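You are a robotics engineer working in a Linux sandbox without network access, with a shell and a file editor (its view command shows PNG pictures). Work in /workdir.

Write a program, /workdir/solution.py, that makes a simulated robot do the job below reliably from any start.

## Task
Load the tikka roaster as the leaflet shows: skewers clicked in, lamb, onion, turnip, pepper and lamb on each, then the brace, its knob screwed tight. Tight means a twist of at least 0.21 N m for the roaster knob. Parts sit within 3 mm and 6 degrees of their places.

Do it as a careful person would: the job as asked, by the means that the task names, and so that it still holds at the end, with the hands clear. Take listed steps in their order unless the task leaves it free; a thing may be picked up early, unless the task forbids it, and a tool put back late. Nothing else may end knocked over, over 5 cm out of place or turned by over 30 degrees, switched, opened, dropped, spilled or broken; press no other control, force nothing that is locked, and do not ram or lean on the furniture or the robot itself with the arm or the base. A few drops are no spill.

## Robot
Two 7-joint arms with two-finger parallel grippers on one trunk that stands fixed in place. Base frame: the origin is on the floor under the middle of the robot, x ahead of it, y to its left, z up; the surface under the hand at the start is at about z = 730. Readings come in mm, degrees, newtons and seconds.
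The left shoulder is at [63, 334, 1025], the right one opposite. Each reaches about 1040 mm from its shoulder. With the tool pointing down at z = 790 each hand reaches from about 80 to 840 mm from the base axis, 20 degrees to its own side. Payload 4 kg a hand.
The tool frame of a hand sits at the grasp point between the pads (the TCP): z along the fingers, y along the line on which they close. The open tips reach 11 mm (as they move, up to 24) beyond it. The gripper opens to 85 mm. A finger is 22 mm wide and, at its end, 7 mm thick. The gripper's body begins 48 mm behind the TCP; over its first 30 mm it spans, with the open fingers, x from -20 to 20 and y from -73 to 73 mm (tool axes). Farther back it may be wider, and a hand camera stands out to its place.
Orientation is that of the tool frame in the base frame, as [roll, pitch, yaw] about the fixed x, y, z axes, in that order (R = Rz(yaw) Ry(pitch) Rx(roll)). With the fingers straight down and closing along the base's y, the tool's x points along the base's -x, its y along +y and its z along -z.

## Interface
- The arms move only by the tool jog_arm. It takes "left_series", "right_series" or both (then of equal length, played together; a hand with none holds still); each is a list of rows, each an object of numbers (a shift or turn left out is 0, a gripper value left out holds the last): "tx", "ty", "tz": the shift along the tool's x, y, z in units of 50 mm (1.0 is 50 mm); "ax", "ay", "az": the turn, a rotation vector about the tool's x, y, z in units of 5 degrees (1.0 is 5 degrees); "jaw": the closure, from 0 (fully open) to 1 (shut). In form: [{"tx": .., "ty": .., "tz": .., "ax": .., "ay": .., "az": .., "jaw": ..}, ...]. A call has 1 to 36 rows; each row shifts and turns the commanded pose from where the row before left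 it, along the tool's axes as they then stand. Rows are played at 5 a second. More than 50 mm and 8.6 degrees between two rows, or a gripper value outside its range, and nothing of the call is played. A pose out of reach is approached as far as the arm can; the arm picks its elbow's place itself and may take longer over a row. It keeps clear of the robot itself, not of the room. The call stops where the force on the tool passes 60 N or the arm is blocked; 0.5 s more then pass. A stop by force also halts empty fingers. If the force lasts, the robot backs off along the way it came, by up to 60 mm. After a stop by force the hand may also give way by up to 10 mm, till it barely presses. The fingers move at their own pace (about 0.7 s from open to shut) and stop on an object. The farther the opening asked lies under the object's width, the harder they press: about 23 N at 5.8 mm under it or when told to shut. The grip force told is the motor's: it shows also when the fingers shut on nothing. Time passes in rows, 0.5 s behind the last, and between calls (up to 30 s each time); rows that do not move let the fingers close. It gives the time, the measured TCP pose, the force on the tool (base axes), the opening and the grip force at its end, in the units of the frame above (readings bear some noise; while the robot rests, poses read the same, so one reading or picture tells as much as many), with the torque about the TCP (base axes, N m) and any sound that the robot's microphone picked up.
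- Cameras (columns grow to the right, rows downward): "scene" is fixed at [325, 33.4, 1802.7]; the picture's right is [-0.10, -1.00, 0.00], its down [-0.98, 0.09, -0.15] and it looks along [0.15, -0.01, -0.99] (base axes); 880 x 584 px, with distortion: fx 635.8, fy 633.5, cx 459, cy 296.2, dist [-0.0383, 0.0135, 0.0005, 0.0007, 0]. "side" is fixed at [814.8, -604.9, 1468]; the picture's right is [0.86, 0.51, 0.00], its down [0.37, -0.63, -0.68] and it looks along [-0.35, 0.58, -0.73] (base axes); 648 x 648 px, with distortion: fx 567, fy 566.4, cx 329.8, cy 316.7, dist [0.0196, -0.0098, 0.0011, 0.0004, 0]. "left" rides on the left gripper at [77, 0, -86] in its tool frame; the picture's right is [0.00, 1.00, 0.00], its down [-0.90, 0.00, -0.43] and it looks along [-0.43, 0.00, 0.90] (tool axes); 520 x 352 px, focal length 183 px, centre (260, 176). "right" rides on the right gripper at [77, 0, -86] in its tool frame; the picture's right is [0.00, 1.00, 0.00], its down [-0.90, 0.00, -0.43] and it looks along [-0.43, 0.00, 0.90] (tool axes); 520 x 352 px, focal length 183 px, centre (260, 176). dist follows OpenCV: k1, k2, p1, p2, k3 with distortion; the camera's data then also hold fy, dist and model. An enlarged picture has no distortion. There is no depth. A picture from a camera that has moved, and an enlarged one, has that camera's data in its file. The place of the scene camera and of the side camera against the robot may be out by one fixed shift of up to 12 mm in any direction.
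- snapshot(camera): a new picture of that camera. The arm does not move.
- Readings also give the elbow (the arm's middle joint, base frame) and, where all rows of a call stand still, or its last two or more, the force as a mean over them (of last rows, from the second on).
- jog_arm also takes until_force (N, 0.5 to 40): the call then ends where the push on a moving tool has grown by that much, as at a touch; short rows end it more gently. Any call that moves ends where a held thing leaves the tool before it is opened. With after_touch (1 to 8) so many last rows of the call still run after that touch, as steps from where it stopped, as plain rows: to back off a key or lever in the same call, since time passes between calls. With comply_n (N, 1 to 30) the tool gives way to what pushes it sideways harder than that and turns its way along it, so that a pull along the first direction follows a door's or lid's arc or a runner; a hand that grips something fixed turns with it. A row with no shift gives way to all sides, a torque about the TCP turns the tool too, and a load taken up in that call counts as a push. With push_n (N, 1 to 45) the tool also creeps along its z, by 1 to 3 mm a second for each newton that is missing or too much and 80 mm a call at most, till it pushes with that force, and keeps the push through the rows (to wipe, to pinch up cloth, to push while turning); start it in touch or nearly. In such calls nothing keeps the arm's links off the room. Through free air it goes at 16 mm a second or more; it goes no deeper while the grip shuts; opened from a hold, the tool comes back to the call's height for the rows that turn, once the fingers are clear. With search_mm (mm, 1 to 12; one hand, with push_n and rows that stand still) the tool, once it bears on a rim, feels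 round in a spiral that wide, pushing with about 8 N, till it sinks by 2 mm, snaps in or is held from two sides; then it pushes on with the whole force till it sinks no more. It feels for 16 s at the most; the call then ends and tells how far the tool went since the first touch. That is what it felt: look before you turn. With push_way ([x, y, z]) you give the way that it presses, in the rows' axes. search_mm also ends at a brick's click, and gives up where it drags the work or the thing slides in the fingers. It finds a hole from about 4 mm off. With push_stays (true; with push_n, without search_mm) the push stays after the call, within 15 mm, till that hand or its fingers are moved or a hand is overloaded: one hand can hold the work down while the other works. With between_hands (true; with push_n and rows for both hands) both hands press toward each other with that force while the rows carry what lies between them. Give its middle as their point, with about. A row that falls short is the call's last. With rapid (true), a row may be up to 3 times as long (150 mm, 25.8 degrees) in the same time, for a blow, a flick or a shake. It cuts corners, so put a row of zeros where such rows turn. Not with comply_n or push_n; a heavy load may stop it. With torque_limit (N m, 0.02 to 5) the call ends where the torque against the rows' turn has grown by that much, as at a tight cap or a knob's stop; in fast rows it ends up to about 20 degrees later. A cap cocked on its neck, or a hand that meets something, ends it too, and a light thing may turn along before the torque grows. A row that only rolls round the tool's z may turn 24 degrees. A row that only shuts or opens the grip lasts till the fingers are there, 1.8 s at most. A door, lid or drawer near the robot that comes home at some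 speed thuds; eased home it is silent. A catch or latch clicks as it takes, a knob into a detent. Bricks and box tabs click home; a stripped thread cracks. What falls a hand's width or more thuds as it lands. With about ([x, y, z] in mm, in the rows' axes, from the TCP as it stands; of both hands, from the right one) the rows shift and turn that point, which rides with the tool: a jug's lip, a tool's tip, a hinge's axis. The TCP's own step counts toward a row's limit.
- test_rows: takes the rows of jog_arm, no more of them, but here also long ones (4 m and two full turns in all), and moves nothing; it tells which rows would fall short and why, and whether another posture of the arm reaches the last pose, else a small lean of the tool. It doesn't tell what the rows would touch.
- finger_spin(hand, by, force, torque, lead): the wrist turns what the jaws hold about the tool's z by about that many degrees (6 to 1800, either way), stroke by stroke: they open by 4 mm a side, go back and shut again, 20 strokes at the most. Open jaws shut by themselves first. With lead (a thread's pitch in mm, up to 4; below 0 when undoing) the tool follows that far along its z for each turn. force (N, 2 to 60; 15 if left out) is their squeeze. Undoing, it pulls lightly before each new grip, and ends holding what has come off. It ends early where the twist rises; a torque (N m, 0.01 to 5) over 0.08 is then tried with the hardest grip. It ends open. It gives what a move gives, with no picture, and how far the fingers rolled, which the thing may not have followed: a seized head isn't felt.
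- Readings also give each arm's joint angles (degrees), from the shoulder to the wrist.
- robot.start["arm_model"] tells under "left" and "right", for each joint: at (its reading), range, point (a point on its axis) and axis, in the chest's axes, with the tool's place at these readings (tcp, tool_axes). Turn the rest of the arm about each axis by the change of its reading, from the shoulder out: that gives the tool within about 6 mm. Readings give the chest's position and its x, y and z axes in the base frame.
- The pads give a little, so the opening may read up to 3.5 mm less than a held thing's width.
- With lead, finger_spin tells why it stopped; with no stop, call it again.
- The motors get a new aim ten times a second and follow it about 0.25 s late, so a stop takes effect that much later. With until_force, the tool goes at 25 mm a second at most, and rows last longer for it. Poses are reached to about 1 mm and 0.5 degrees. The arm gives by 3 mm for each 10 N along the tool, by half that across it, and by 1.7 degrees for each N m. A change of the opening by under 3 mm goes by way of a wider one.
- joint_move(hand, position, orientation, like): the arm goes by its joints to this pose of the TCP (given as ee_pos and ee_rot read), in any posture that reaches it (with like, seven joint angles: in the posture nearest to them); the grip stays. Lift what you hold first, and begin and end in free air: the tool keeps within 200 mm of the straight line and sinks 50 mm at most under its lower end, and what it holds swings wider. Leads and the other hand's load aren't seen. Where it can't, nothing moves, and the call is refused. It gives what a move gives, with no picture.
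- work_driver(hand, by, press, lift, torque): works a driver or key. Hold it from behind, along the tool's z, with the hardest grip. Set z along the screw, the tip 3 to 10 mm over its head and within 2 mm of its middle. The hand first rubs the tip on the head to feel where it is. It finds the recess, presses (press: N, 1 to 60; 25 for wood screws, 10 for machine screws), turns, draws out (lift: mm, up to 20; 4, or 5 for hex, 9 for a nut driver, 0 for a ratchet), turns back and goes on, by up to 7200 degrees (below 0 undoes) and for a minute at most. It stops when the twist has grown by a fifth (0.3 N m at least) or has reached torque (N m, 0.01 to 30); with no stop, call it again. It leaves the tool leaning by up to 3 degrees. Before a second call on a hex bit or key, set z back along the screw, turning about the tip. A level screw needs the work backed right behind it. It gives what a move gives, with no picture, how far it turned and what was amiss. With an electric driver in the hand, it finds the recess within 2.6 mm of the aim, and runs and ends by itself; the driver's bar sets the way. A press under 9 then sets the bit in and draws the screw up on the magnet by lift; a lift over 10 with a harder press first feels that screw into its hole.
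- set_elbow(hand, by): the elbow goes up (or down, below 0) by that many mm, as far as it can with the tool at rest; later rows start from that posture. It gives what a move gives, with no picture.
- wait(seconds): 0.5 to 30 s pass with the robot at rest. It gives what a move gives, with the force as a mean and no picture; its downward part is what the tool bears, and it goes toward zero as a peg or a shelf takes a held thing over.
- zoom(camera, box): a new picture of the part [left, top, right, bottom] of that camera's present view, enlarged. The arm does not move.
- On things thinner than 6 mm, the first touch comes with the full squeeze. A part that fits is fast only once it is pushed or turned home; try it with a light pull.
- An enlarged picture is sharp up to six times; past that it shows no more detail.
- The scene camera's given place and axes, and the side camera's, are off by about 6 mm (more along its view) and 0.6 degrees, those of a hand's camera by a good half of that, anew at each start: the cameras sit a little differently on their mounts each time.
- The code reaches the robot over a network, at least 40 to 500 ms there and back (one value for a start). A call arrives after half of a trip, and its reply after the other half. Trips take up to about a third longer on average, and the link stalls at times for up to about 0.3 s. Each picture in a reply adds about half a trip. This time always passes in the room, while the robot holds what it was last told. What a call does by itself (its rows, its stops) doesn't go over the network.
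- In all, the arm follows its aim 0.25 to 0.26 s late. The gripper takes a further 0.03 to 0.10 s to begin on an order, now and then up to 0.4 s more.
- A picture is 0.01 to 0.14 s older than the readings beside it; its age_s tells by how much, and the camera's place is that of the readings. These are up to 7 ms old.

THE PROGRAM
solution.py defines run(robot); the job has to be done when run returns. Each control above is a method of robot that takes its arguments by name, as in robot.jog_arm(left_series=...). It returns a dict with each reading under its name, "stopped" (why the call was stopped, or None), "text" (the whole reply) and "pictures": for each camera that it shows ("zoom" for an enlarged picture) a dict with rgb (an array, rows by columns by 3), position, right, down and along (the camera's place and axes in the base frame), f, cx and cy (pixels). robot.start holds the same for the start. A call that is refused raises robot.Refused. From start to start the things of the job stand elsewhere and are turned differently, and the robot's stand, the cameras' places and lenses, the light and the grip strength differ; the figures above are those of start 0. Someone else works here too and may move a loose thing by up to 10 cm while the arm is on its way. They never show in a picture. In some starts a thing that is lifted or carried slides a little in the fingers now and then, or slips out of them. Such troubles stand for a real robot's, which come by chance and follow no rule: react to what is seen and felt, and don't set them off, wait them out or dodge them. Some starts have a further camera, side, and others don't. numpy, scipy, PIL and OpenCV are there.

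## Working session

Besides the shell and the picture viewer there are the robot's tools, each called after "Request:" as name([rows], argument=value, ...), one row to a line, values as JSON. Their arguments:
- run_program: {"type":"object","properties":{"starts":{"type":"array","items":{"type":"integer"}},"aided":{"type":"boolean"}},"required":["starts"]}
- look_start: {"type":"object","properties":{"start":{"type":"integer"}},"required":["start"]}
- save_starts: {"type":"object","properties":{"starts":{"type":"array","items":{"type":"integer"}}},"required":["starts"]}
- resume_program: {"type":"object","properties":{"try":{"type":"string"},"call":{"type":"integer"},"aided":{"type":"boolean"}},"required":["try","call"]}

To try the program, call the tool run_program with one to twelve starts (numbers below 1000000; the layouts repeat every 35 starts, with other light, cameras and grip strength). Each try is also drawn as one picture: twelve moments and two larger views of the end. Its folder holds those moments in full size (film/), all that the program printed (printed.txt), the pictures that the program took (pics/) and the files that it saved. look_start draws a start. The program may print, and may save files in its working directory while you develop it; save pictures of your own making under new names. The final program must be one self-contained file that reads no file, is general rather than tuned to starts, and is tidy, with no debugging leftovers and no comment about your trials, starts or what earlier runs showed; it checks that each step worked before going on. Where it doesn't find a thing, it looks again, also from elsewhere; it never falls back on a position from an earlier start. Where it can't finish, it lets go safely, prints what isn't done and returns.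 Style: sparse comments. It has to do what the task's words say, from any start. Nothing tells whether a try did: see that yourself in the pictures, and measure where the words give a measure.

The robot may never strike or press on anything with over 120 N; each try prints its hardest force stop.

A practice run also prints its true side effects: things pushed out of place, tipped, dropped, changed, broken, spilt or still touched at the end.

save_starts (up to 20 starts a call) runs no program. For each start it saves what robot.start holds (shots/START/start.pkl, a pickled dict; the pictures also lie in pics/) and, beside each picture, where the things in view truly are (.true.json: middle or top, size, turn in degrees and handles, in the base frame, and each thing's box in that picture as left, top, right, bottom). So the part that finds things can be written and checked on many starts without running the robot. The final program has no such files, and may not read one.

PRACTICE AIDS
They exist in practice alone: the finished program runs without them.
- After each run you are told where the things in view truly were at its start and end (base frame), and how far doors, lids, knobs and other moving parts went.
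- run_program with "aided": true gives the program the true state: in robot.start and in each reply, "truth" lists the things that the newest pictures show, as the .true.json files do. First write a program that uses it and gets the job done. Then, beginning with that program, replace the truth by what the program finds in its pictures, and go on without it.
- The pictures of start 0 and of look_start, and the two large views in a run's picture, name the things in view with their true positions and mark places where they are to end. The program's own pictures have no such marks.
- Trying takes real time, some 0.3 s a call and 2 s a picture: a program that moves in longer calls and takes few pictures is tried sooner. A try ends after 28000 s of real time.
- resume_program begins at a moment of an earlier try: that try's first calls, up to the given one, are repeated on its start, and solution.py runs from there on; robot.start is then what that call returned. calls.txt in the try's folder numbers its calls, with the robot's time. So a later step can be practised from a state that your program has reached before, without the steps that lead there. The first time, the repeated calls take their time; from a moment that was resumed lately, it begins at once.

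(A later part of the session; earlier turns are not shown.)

View /workdir/v/m0.jpg

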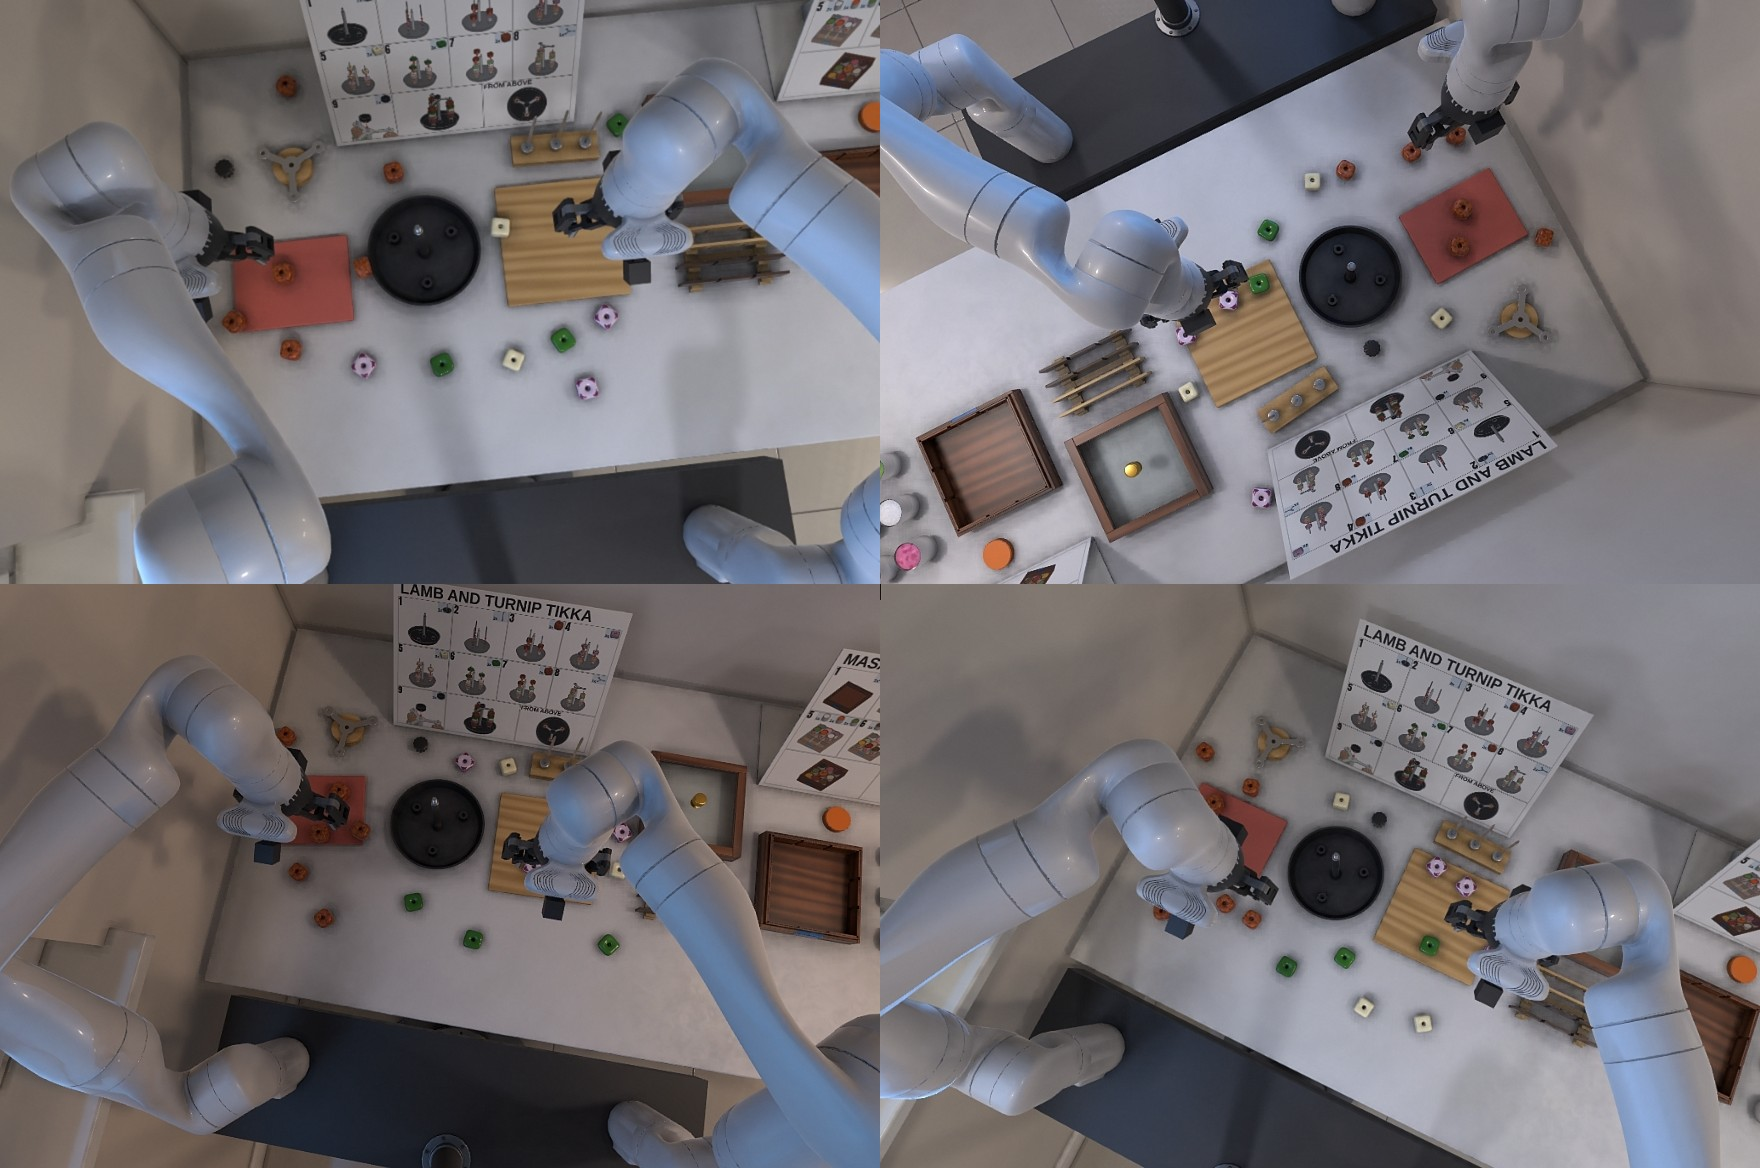

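View /workdir/v/m4.jpg

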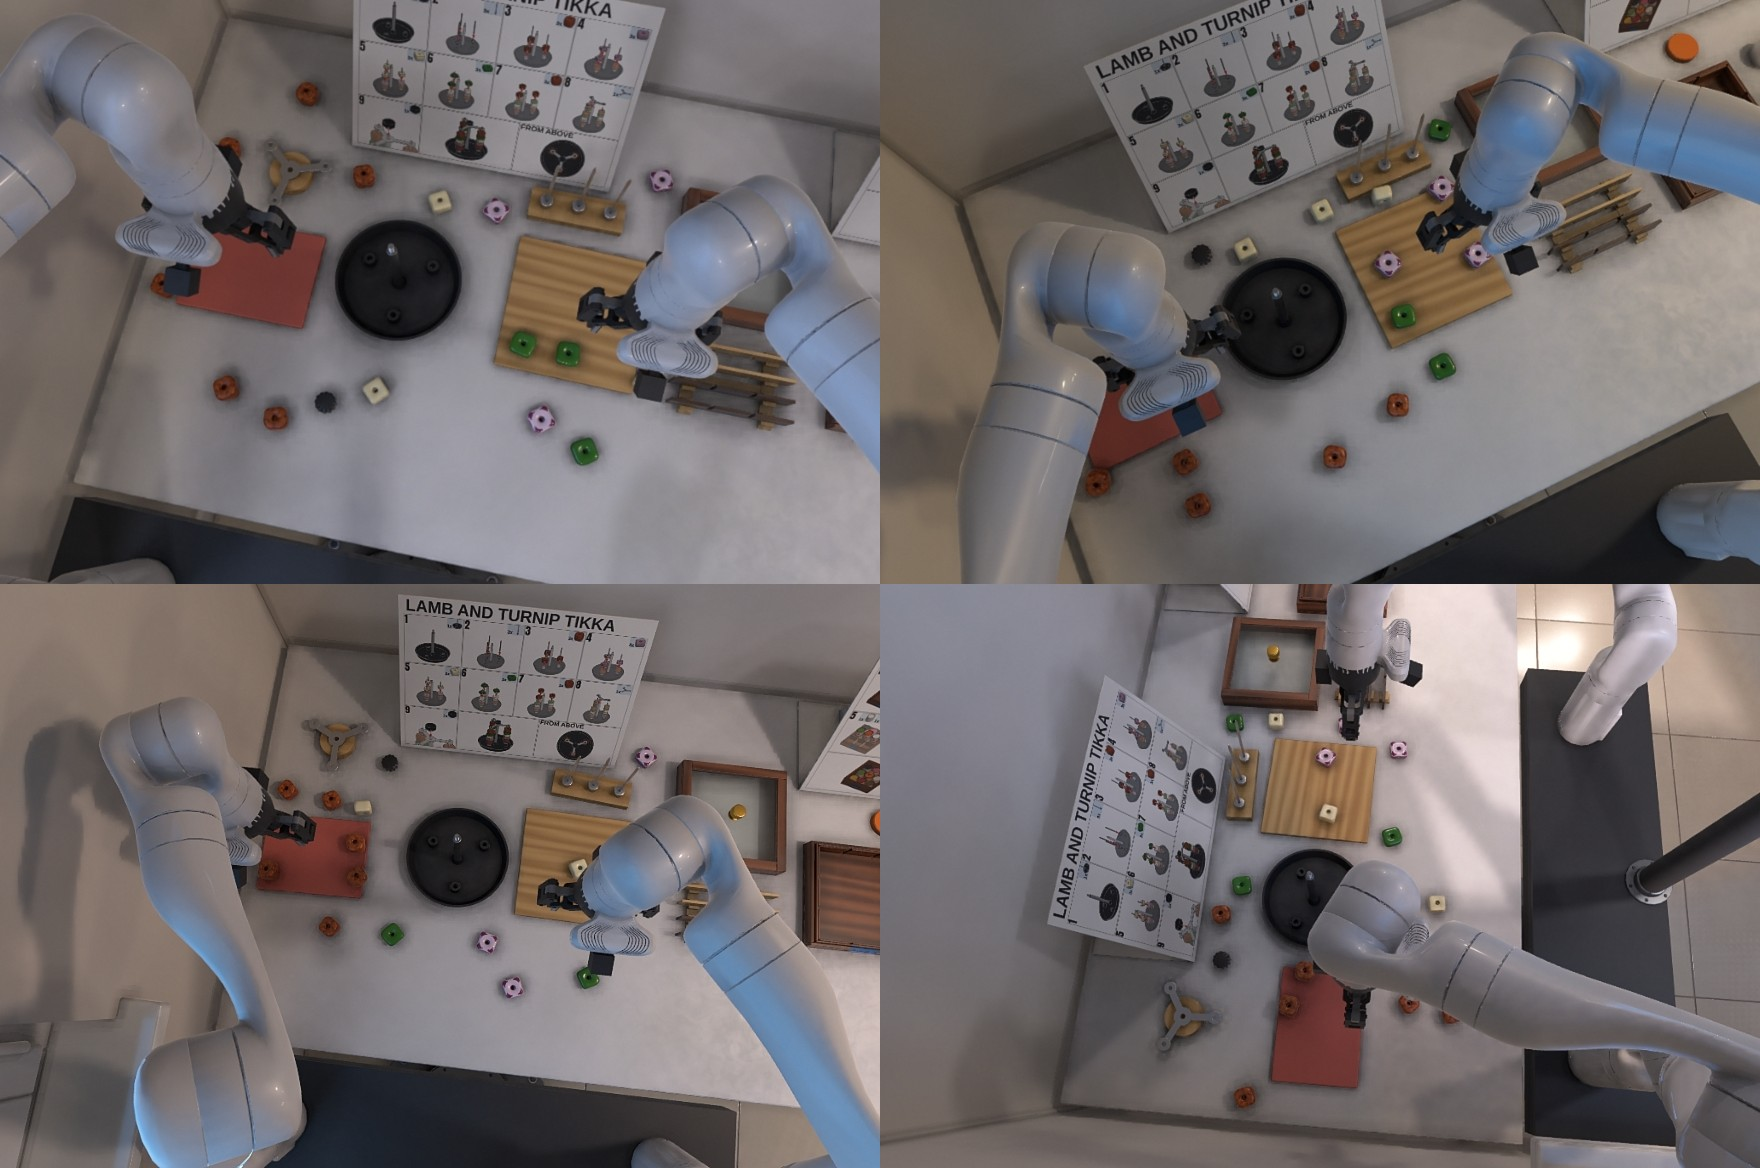

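```bash
cd /workdir; cat > dev/util.py <<'E'
import numpy as np, cv2, pickle, json
from PIL import Image
def load(i): return pickle.load(open(f'/workdir/shots/{i}/start.pkl','rb'))
def truth(i): return json.load(open(f'/workdir/shots/{i}/pics/000_scene.true.json'))['things']
def project(c,P):
    P=np.asarray(P,float); d=P-np.asarray(c['position'])
    z=d@np.asarray(c['along']); x=d@np.asarray(c['right'])/z; y=d@np.asarray(c['down'])/z
    if c.get('dist') is not None:
        k1,k2,p1,p2,k3=c['dist']; r=x*x+y*y; g=1+k1*r+k2*r*r+k3*r**3
        x,y=x*g+2*p1*x*y+p2*(r+2*x*x), y*g+p1*(r+2*y*y)+2*p2*x*y
    return np.stack([c['f']*x+c['cx'],c.get('fy',c['f'])*y+c['cy']],-1)
def ortho(c,z,x0,x1,y0,y1,s):
    xs=np.arange(x1,x0,-s); ys=np.arange(y1,y0,-s)
    X,Y=np.meshgrid(xs,ys,indexing='ij')
    uv=project(c,np.stack([X,Y,np.full_like(X,z)],-1)).astype(np.float32)-0.5
    return cv2.remap(c['rgb'],uv[...,0],uv[...,1],cv2.INTER_CUBIC)
def loadpic(p):
    p=p.replace('.png','').replace('.json','')
    c=json.load(open(p+'.json')); 
    for k in ('position','right','down','along'): c[k]=np.array(c[k])
    c['rgb']=np.array(Image.open(p+'.png').convert('RGB')); return c
def montage(ims,n,path,labels=None):
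    h=max(i.shape[0] for i in ims); w=max(i.shape[1] for i in ims)
    M=np.zeros((h*((len(ims)+n-1)//n),w*n,3),np.uint8)
    for k,i in enumerate(ims):
        i=np.ascontiguousarray(i).copy()
        if i.ndim==2: i=np.dstack([i]*3)
        if labels is not None: cv2.putText(i,str(labels[k]),(3,14),0,0.5,(255,255,0),1)
        M[k//n*h:k//n*h+i.shape[0],k%n*w:k%n*w+i.shape[1]]=i
    Image.fromarray(M).save(path,quality=90)
E
cd dev; python3 - <<'E'
from util import *
ims=[];
for i in range(35):
    s=load(i); ims.append(ortho(s['pictures']['scene'],735,200,1000,-480,620,2.5))
    print(i,s['left_ee_pos'],s['left_ee_rot'],s['right_ee_pos'],s['right_ee_rot'],s['chest position'],s['pictures']['scene']['position'],list(s['pictures']), s['pictures']['left']['f'],s['pictures']['right']['f'])
montage(ims[8:24],4,'../v/o1.jpg',range(8,24)); montage(ims[24:],4,'../v/o2.jpg',range(24,35))
E
```

```text
0 [526.0, 323.7, 1004.0] [180.0, 0.0, 180.0] [517.4, -166.2, 1010.1] [180.0, 0.0, 180.0] [-0.1, 0.1, 1024.7] [ 325.    33.4 1802.7] ['scene', 'right', 'left', 'side'] 183.2 183.2
1 [466.5, 278.6, 1036.5] [180.0, 0.0, -180.0] [523.0, -145.8, 1019.0] [179.9, 0.0, -179.9] [-0.2, 0.0, 1024.9] [ 667.9    5.5 1841.6] ['scene', 'right', 'left', 'side'] 183.2 183.2
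2 [456.4, 295.2, 1056.0] [-180.0, 0.0, -180.0] [454.5, -71.0, 1022.9] [-180.0, 0.0, 180.0] [-0.1, -0.0, 1024.9] [ 258.8   32.9 1814.2] ['scene', 'right', 'left', 'side'] 183.2 183.2
3 [425.7, 173.6, 1063.3] [180.0, 0.0, 180.0] [510.2, -187.0, 1036.5] [180.0, 0.0, -180.0] [-0.0, -0.0, 1024.8] [ 366.4  -15.5 1774.4] ['scene', 'right', 'left', 'side'] 183.2 183.2
4 [492.3, 229.6, 1045.7] [-180.0, 0.0, -179.9] [493.6, -228.0, 986.2] [180.0, 0.1, 180.0] [-0.0, 0.1, 1024.9] [ 272.   -48.6 1788.7] ['scene', 'right', 'left', 'side'] 183.2 183.2
5 [499.7, 213.4, 1034.4] [-180.0, 0.0, 180.0] [517.5, -165.7, 982.8] [-180.0, 0.0, -180.0] [-0.1, 0.1, 1024.9] [ 291.9  119.  1811.4] ['scene', 'right', 'left', 'side'] 183.2 183.2
6 [497.8, 332.9, 1038.5] [180.0, 0.0, -180.0] [444.8, -116.2, 1050.6] [-180.0, 0.0, -179.9] [-0.0, -0.0, 1024.5] [ 309.2   36.4 1857.1] ['scene', 'right', 'left', 'side'] 183.2 183.2
7 [480.8, 252.8, 1014.4] [180.0, 0.0, -179.9] [517.5, -165.4, 998.2] [-180.0, 0.0, 180.0] [-0.0, 0.0, 1024.7] [ 486.4  373.5 1807.1] ['scene', 'right', 'left', 'side'] 183.2 183.2
8 [506.1, 198.2, 1023.1] [-180.0, 0.0, -179.9] [431.6, -158.4, 1071.1] [-180.0, 0.0, 180.0] [0.2, -0.0, 1024.8] [ 808.8 -181.  1803.8] ['scene', 'right', 'left', 'side'] 183.2 183.2
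9 [469.8, 273.1, 1085.7] [-180.0, 0.0, 180.0] [533.6, -102.7, 993.4] [180.0, 0.1, -180.0] [-0.0, -0.1, 1024.7] [ 513.7  -92.3 2234.8] ['scene', 'right', 'left', 'side'] 183.2 183.2
10 [493.6, 306.8, 997.9] [-180.0, 0.0, -180.0] [447.0, -108.0, 1082.9] [-180.0, 0.0, -180.0] [0.1, 0.3, 1024.8] [ 316.2   10.  1868.8] ['scene', 'right', 'left', 'side'] 183.2 183.2
11 [503.1, 205.2, 976.2] [-180.0, 0.0, -179.9] [423.1, -180.0, 1065.0] [179.9, 0.1, -180.0] [-0.1, 0.0, 1024.9] [ 183.8  276.6 2087.4] ['scene', 'right', 'left', 'side'] 183.2 183.2
12 [488.2, 238.3, 1045.4] [-180.0, 0.0, -179.9] [518.7, -161.5, 1010.2] [179.8, 0.0, -179.9] [0.0, -0.1, 1024.9] [  27.9  250.1 2096.6] ['scene', 'right', 'left', 'side'] 183.2 183.2
13 [476.0, 262.0, 1051.3] [180.0, 0.0, -180.0] [451.9, -85.5, 1038.2] [180.0, 0.0, 180.0] [0.2, 0.0, 1024.9] [ 205.6   39.9 1790.4] ['scene', 'right', 'left', 'side'] 183.2 183.2
14 [471.4, 270.8, 1076.2] [180.0, 0.0, -180.0] [446.9, -107.2, 1036.4] [-180.0, 0.0, -180.0] [-0.1, -0.0, 1024.7] [ 133.5   81.9 1730.6] ['scene', 'right', 'left', 'side'] 183.2 183.2
15 [485.5, 243.9, 1039.5] [180.0, 0.0, -179.9] [509.9, -187.9, 975.4] [180.0, 0.1, 180.0] [-0.1, 0.0, 1024.8] [ 221.    88.8 1799.6] ['scene', 'right', 'left', 'side'] 183.2 183.2
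16 [520.7, 349.2, 995.9] [-180.0, 0.0, -180.0] [533.1, -102.1, 993.4] [-179.9, 0.1, 180.0] [-0.0, 0.1, 1024.8] [ 313.8   -6.8 1858.2] ['scene', 'right', 'left', 'side'] 183.2 183.2
17 [411.3, 205.5, 1077.9] [180.0, 0.0, -180.0] [504.4, -202.5, 1047.3] [-180.0, 0.0, 180.0] [0.1, 0.1, 1024.6] [1.1050e+02 1.7000e+00 1.8319e+03] ['scene', 'right', 'left', 'side'] 183.2 183.2
18 [417.2, 193.4, 1075.6] [180.0, 0.0, -180.0] [527.8, -130.0, 1000.6] [180.0, 0.0, -180.0] [-0.1, -0.1, 1025.0] [ 788.5  282.6 1725.5] ['scene', 'right', 'left', 'side'] 183.2 183.2
19 [498.2, 217.3, 977.9] [180.0, 0.0, -179.9] [461.5, -286.9, 1053.1] [180.0, 0.1, 180.0] [-0.1, 0.2, 1024.7] [ 757.5   67.4 1820.4] ['scene', 'right', 'left', 'side'] 183.2 183.2
20 [500.9, 211.3, 1018.2] [-180.0, 0.0, -179.9] [492.4, -230.5, 1036.9] [180.0, 0.1, -180.0] [0.1, 0.2, 1024.8] [ 189.8  -24.2 1821. ] ['scene', 'right', 'left', 'side'] 183.2 183.2
21 [481.3, 252.1, 992.8] [-180.0, 0.0, 180.0] [416.6, -194.4, 1082.3] [179.9, 0.1, -180.0] [0.1, -0.3, 1024.9] [ 196.5  347.5 2047.5] ['scene', 'right', 'left', 'side'] 183.2 183.2
22 [486.9, 241.4, 1017.9] [180.0, 0.0, -179.9] [508.6, -191.9, 991.7] [-180.0, 0.1, 180.0] [-0.1, -0.2, 1024.7] [ 279.4  110.3 1833.6] ['scene', 'right', 'left', 'side'] 183.2 183.2
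23 [471.0, 270.6, 1044.7] [179.9, 0.0, -180.0] [508.6, -191.1, 1032.1] [180.0, 0.0, -180.0] [-0.0, 0.0, 1024.7] [ 344.6   74.9 1833.9] ['scene', 'right', 'left', 'side'] 183.2 183.2
24 [452.4, 301.2, 1076.8] [180.0, 0.0, 180.0] [448.8, -99.6, 1059.4] [-180.0, 0.0, 180.0] [0.0, 0.2, 1024.7] [ 829.7 -186.8 2100.8] ['scene', 'right', 'left', 'side'] 183.2 183.2
25 [537.9, 321.9, 1004.8] [-180.0, 0.0, 180.0] [502.3, -206.9, 976.0] [-180.0, 0.0, 180.0] [0.1, -0.0, 1024.9] [ 148.3 -223.1 2134.5] ['scene', 'right', 'left', 'side'] 183.2 183.2
26 [467.0, 278.2, 1014.3] [180.0, 0.0, 180.0] [454.9, -68.8, 1064.8] [-180.0, 0.0, -180.0] [0.0, 0.2, 1024.8] [ 867.7 -147.8 2176. ] ['scene', 'right', 'left', 'side'] 183.2 183.2
27 [496.5, 221.2, 1030.0] [180.0, 0.0, 180.0] [507.9, -192.7, 1030.6] [-180.0, 0.0, -180.0] [-0.0, -0.1, 1024.7] [ 680.3 -248.6 1803.7] ['scene', 'right', 'left', 'side'] 183.2 183.2
28 [515.8, 356.7, 1013.1] [-180.0, 0.0, -180.0] [440.8, -130.6, 1067.4] [-180.0, 0.0, 180.0] [-0.0, -0.0, 1024.7] [ 261.3   64.2 1771.4] ['scene', 'right', 'left', 'side'] 183.2 183.2
29 [557.7, 287.0, 979.4] [180.0, 0.0, -180.0] [431.5, -159.0, 1054.8] [-180.0, 0.0, -180.0] [0.1, 0.1, 1024.6] [ 341.1  110.6 1834.6] ['scene', 'right', 'left', 'side'] 183.2 183.2
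30 [490.2, 234.2, 1057.6] [-180.0, 0.0, 180.0] [424.1, -177.7, 1069.2] [179.9, 0.1, -180.0] [0.1, -0.2, 1024.7] [ 303.6   49.3 1857.5] ['scene', 'right', 'left', 'side'] 183.2 183.2
31 [485.7, 404.2, 1080.2] [-180.0, 0.0, -179.9] [523.8, -144.5, 1015.1] [-180.0, 0.0, 180.0] [-0.2, -0.0, 1024.8] [ 211.   -67.1 1769. ] ['scene', 'right', 'left', 'side'] 183.2 183.2
32 [549.6, 301.8, 982.1] [180.0, 0.0, -180.0] [451.4, -87.9, 1074.7] [180.0, 0.0, 180.0] [-0.2, 0.1, 1024.8] [ 647.7  -40.3 1785.6] ['scene', 'right', 'left', 'side'] 183.2 183.2
33 [518.7, 352.4, 1027.9] [-180.0, 0.0, -180.0] [530.0, -120.3, 1000.9] [-180.0, 0.0, -180.0] [0.1, -0.2, 1024.7] [ 216.3  -47.1 1879.4] ['scene', 'right', 'left', 'side'] 183.2 183.2
34 [493.3, 387.2, 1027.7] [-180.0, 0.1, 180.0] [455.4, -64.1, 1023.6] [-180.0, 0.0, 180.0] [-0.1, -0.1, 1024.8] [ 325.4   68.7 1860.8] ['scene', 'right', 'left', 'side'] 183.2 183.2
```

View /workdir/v/o1.jpg

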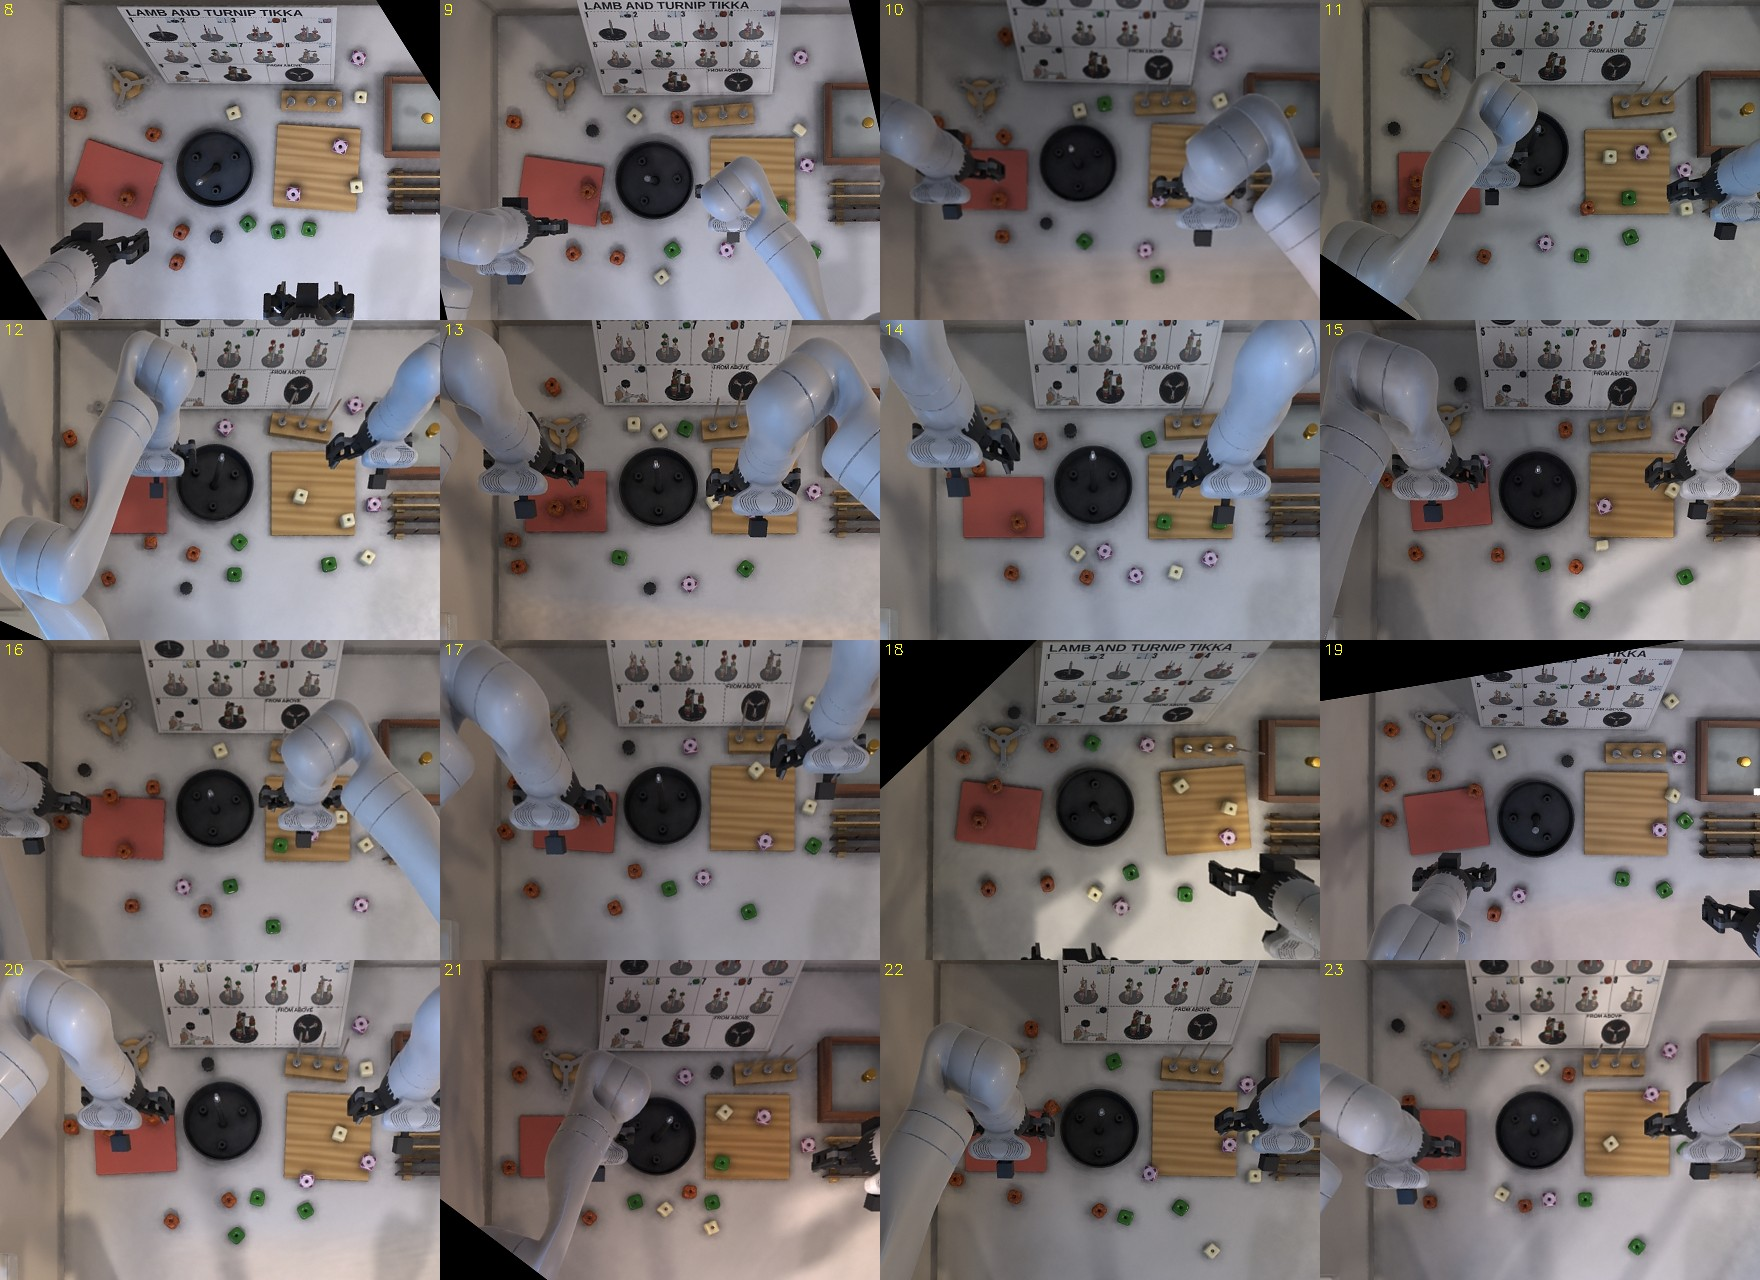

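View /workdir/v/o2.jpg

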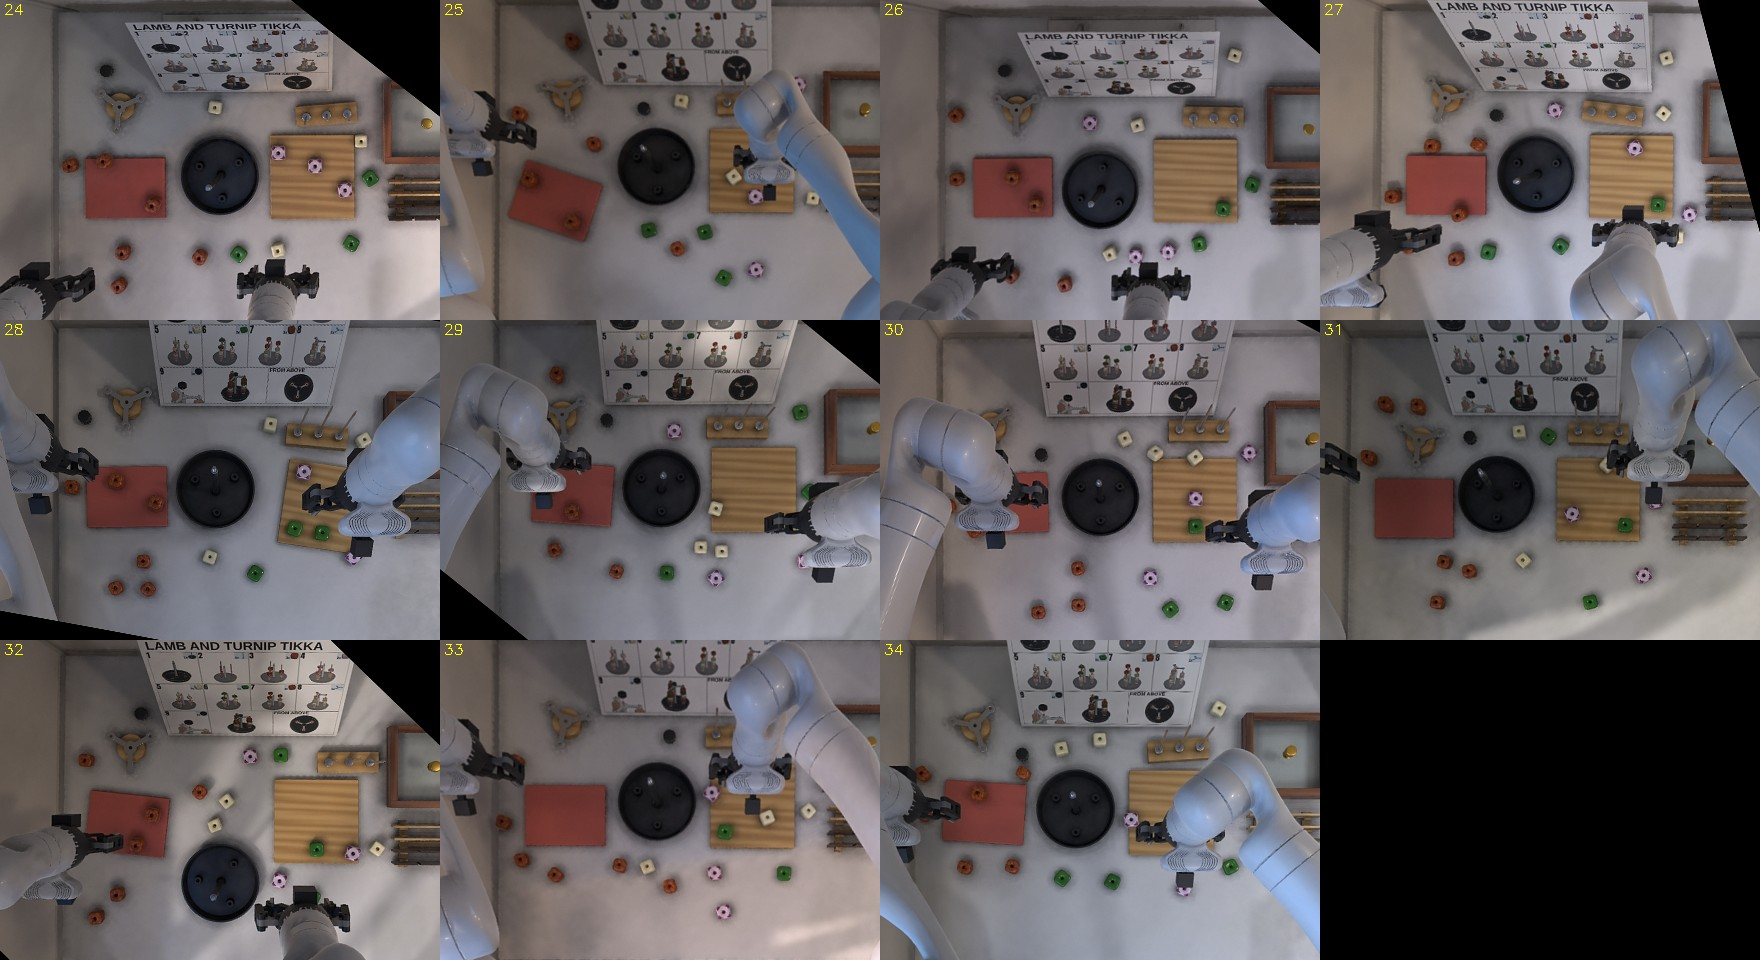

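```bash
cd /workdir; cat > solution.py <<'E'
import numpy as np, time
def project(c,P):
    P=np.asarray(P,float); d=P-np.asarray(c['position'])
    z=d@np.asarray(c['along']); x=d@np.asarray(c['right'])/z; y=d@np.asarray(c['down'])/z
    if c.get('dist') is not None:
        k1,k2,p1,p2,k3=c['dist']; r=x*x+y*y; g=1+k1*r+k2*r*r+k3*r**3
        x,y=x*g+2*p1*x*y+p2*(r+2*x*x), y*g+p1*(r+2*y*y)+2*p2*x*y
    return np.stack([c['f']*x+c['cx'],c.get('fy',c['f'])*y+c['cy']],-1)
def run(robot):
    print(dir(robot))
    print(robot.start.get('truth'))
    def z(cam,P,h):
        u,v=project(robot.start['pictures'][cam],P)
        try:
            r=robot.zoom(camera=cam,box=[int(u-h),int(v-h),int(u+h),int(v+h)])
            p=r['pictures']['zoom']
            print(r['text'],{k:(v if k!='rgb' else v.shape) for k,v in p.items()}, r['t'] if 't' in r else None)
        except robot.Refused as e: print('refused',e)
    for box in ([470,30,750,250],[470,30,620,150],[600,60,750,190],[440,120,600,220],[560,160,700,260]):
        r=robot.zoom(camera='scene',box=box)
    z('scene',[557,74,780],55)
    z('scene',[760,300,760],45)
    z('scene',[740,-160,780],50)
    z('side',[557,74,800],65)
    z('side',[760,300,760],45)
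    z('side',[740,-160,780],65)
    z('right',[557,74,800],65)
    z('left',[557,74,800],65)
E
```

```text
(no output)
```

Request:
run_program(starts=[3], aided=true)

```text
start 3: the program ran to its end; ended at 2 s after 13 calls; force stops 0; side effects: none; picture: runs/003_start3/film.png
truly, at the start (base frame, mm): roaster base middle [557.0, 74.0, 815.0], turned -93.0 degrees; pierced lamb piece middle [580.0, 357.0, 752.0], turned -140.0 degrees; pierced lamb piece middle [675.0, 434.0, 743.0], turned 80.0 degrees; pierced lamb piece middle [340.0, 348.0, 743.0], turned 127.0 degrees; pierced onion piece middle [654.0, -103.0, 747.0], turned -26.0 degrees; pierced onion piece middle [643.0, -172.0, 747.0], turned 153.0 degrees; pierced onion piece middle [536.0, -267.0, 744.0], turned 177.0 degrees; pierced turnip piece middle [364.0, -202.0, 740.0], turned -57.0 degrees; pierced turnip piece middle [343.0, -87.0, 740.0], turned 81.0 degrees; pierced turnip piece middle [700.0, 129.0, 740.0], turned -78.0 degrees; pierced pepper piece middle [349.0, 80.0, 737.0], turned 176.0 degrees; pierced pepper piece middle [505.0, -154.0, 746.0], turned -88.0 degrees; pierced pepper piece middle [413.0, -14.0, 737.0], turned -10.0 degrees; pierced lamb piece middle [407.0, 243.0, 743.0], turned 64.0 degrees; pierced lamb piece middle [646.0, 310.0, 743.0], turned -169.0 degrees; pierced lamb piece middle [402.0, 182.0, 743.0], turned 170.0 degrees
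truly, at the end (base frame, mm): roaster base middle [557.0, 74.0, 815.0], turned -93.0 degrees; pierced lamb piece middle [580.0, 357.0, 752.0], turned -140.0 degrees; pierced lamb piece middle [675.0, 434.0, 743.0], turned 80.0 degrees; pierced lamb piece middle [340.0, 348.0, 743.0], turned 127.0 degrees; pierced onion piece middle [654.0, -103.0, 747.0], turned -26.0 degrees; pierced onion piece middle [643.0, -172.0, 747.0], turned 153.0 degrees; pierced onion piece middle [536.0, -267.0, 744.0], turned 177.0 degrees; pierced turnip piece middle [364.0, -202.0, 740.0], turned -57.0 degrees; pierced turnip piece middle [343.0, -87.0, 740.0], turned 81.0 degrees; pierced turnip piece middle [700.0, 129.0, 740.0], turned -78.0 degrees; pierced pepper piece middle [349.0, 80.0, 737.0], turned 176.0 degrees; pierced pepper piece middle [505.0, -154.0, 746.0], turned -88.0 degrees; pierced pepper piece middle [413.0, -14.0, 737.0], turned -10.0 degrees; pierced lamb piece middle [407.0, 243.0, 743.0], turned 64.0 degrees; pierced lamb piece middle [646.0, 310.0, 743.0], turned -169.0 degrees; pierced lamb piece middle [402.0, 182.0, 743.0], turned 170.0 degrees
'foot_top_z': [730.0, 756.0]}]
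5.25 times; it has an f, cx and cy of its own {'position': array([ 366.4,  -15.5, 1774.4]), 'right': array([ 0.4401, -0.898 ,  0.    ]), 'down': array([-0.8821, -0.4323, -0.1875]), 'along': array([ 0.1683,  0.0825, -0.9823]), 'f': 2764.7, 'cx': 434.7, 'cy': 349.2, 'age_s': 0.038, 'rgb': (580, 880, 3)} None
6.35 times; it has an f, cx and cy of its own {'position': array([ 366.4,  -15.5, 1774.4]), 'right': array([ 0.4401, -0.898 ,  0.    ]), 'down': array([-0.8821, -0.4323, -0.1875]), 'along': array([ 0.1683,  0.0825, -0.9823]), 'f': 3341.9, 'cx': 784.9, 'cy': 1194.2, 'age_s': 0.042, 'rgb': (580, 880, 3)} None
5.75 times; it has an f, cx and cy of its own {'position': array([ 366.4,  -15.5, 1774.4]), 'right': array([ 0.4401, -0.898 ,  0.    ]), 'down': array([-0.8821, -0.4323, -0.1875]), 'along': array([ 0.1683,  0.0825, -0.9823]), 'f': 3027.3, 'cx': -426.1, 'cy': 529.5, 'age_s': 0.023, 'rgb': (580, 880, 3)} None
4.98 times; it has an f, cx and cy of its own {'position': array([ 777.9, -530.6, 1459.1]), 'right': array([0.9054, 0.4245, 0.    ]), 'down': array([ 0.3063, -0.6534, -0.6923]), 'along': array([-0.2939,  0.6268, -0.7216]), 'f': 3245.8, 'cx': 128.9, 'cy': 347.6, 'age_s': 0.033, 'rgb': (648, 648, 3)} None
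7.20 times; it has an f, cx and cy of its own {'position': array([ 777.9, -530.6, 1459.1]), 'right': array([0.9054, 0.4245, 0.    ]), 'down': array([ 0.3063, -0.6534, -0.6923]), 'along': array([-0.2939,  0.6268, -0.7216]), 'f': 4694.2, 'cx': -1207.9, 'cy': 617.2, 'age_s': 0.037, 'rgb': (648, 648, 3)} None
5.00 times; it has an f, cx and cy of its own {'position': array([ 777.9, -530.6, 1459.1]), 'right': array([0.9054, 0.4245, 0.    ]), 'down': array([ 0.3063, -0.6534, -0.6923]), 'along': array([-0.2939,  0.6268, -0.7216]), 'f': 3256.0, 'cx': -219.9, 'cy': -634.0, 'age_s': 0.041, 'rgb': (648, 648, 3)} None
2.71 times; it has an f, cx and cy of its own {'position': array([ 433. , -187.6, 1122.6]), 'right': array([9.0e-04, 1.0e+00, 1.7e-03]), 'down': array([ 0.9023, -0.0015,  0.4311]), 'along': array([ 0.4311,  0.0011, -0.9023]), 'f': 496.0, 'cx': -113.7, 'cy': 216.6, 'age_s': 0.029, 'rgb': (352, 520, 3)} None
2.71 times; it has an f, cx and cy of its own {'position': array([ 349.5,  173.3, 1150.2]), 'right': array([8.0e-04, 1.0e+00, 1.2e-03]), 'down': array([ 0.9024, -0.0013,  0.4309]), 'along': array([ 4.309e-01,  7.000e-04, -9.024e-01]), 'f': 496.0, 'cx': 381.8, 'cy': 132.7, 'age_s': 0.043, 'rgb': (352, 520, 3)} None
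```

```bash
cd /workdir; ls -R runs/003_start3; cat runs/003_start3/calls.txt; head -c 1500 runs/003_start3/printed.txt; cd dev; python3 - <<'E'
from util import *
import glob
f=sorted(glob.glob('../runs/003_start3/pics/*zoom*.png')); print(f)
ims=[np.array(Image.open(x).convert('RGB')) for x in f]
montage(ims[:4],2,'../v/a.jpg'); montage(ims[5:8],2,'../v/b.jpg'); montage(ims[8:],3,'../v/c.jpg')
E
```

```text
runs/003_start3:
calls.txt
film
film.png
pics
printed.txt
solution.py

runs/003_start3/film:
00_0s.png
01_0s.png
02_0s.png
03_0s.png
04_0s.png
05_0s.png
06_2s.png
07_2s.png
08_2s.png
09_2s.png
10_2s.png
11_2s.png

runs/003_start3/pics:
000_left.json
000_left.png
000_right.json
000_right.png
000_scene.json
000_scene.png
000_side.json
000_side.png
001_zoom.json
001_zoom.png
002_zoom.json
002_zoom.png
003_zoom.json
003_zoom.png
004_zoom.json
004_zoom.png
005_zoom.json
005_zoom.png
006_zoom.json
006_zoom.png
007_zoom.json
007_zoom.png
008_zoom.json
008_zoom.png
009_zoom.json
009_zoom.png
010_zoom.json
010_zoom.png
011_zoom.json
011_zoom.png
012_zoom.json
012_zoom.png
013_zoom.json
013_zoom.png
1 0.1 s zoom
2 0.3 s zoom
3 0.5 s zoom
4 0.6 s zoom
5 0.8 s zoom
6 1.0 s zoom
7 1.2 s zoom
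8 1.3 s zoom
9 1.6 s zoom
10 1.7 s zoom
11 1.9 s zoom
12 2.1 s zoom
13 2.3 s zoom
['Refused', '__class__', '__delattr__', '__dict__', '__dir__', '__doc__', '__eq__', '__firstlineno__', '__format__', '__ge__', '__getattr__', '__getattribute__', '__getstate__', '__gt__', '__hash__', '__init__', '__init_subclass__', '__le__', '__lt__', '__module__', '__ne__', '__new__', '__reduce__', '__reduce_ex__', '__repr__', '__setattr__', '__sizeof__', '__static_attributes__', '__str__', '__subclasshook__', '__weakref__', '_answer', '_n', 'start']
[{'name': 'roaster base', 'centre': [557.0, 74.0, 815.0], 'size': [192.0, 192.0, 170.0], 'yaw': -93.0, 'tilt': 0, 'foot_top_z': [730.0, 900.0]}, {'name': 'pierced lamb piece', 'centre': [580.0, 357.0, 752.0], 'size': [34.0, 33.0, 26.0], 'yaw': -140.0, 'tilt': 0, 'foot_top_z': [739.0, 765.0]}, {'name': 'pierced lamb piece', 'centre': [675.0, 434.0, 743.0], 'size': [34.0, 33.0, 26.0], 'yaw': 80.0, 'tilt': 0, 'foot_top_z': [730.0, 756.0]}, {'name': 'pierced lamb piece', 'centre': [340.0, 348.0, 743.0], 'size': [34.0, 33.0, 26.0], 'yaw': 127.0, 'tilt': 0, 'foot_top_z': [730.0, 756.0]}, {'name': 'pierced onion piece', 'centre': [654.0, -103.0, 747.0], 'size': [34.0, 34.0, 16.0], 'yaw': -26.0, 'tilt': 0, 'foot_top_z': [739.0, 755.0]}, {'name': 'pierced onion piece', 'centre': [643.0, -172.0, 747.0], 'size': [34.0, 34.0, 16.0], 'yaw': 153.0, 'tilt': 0, 'foot_top_z': [739.0, 755.0]}, {'name': 'pierced onion piece', 'centre': [536.0, -267.0, 744.0], 'size': [34.0, 34.0, 16.0], 'yaw': 177.0, 'tilt': 28, 'foot_top_z': [728.0, 759.0]}, {'n['../runs/003_start3/pics/001_zoom.png', '../runs/003_start3/pics/002_zoom.png', '../runs/003_start3/pics/003_zoom.png', '../runs/003_start3/pics/004_zoom.png', '../runs/003_start3/pics/005_zoom.png', '../runs/003_start3/pics/006_zoom.png',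 '../runs/003_start3/pics/007_zoom.png', '../runs/003_start3/pics/008_zoom.png', '../runs/003_start3/pics/009_zoom.png', '../runs/003_start3/pics/010_zoom.png', '../runs/003_start3/pics/011_zoom.png', '../runs/003_start3/pics/012_zoom.png', '../runs/003_start3/pics/013_zoom.png']
```

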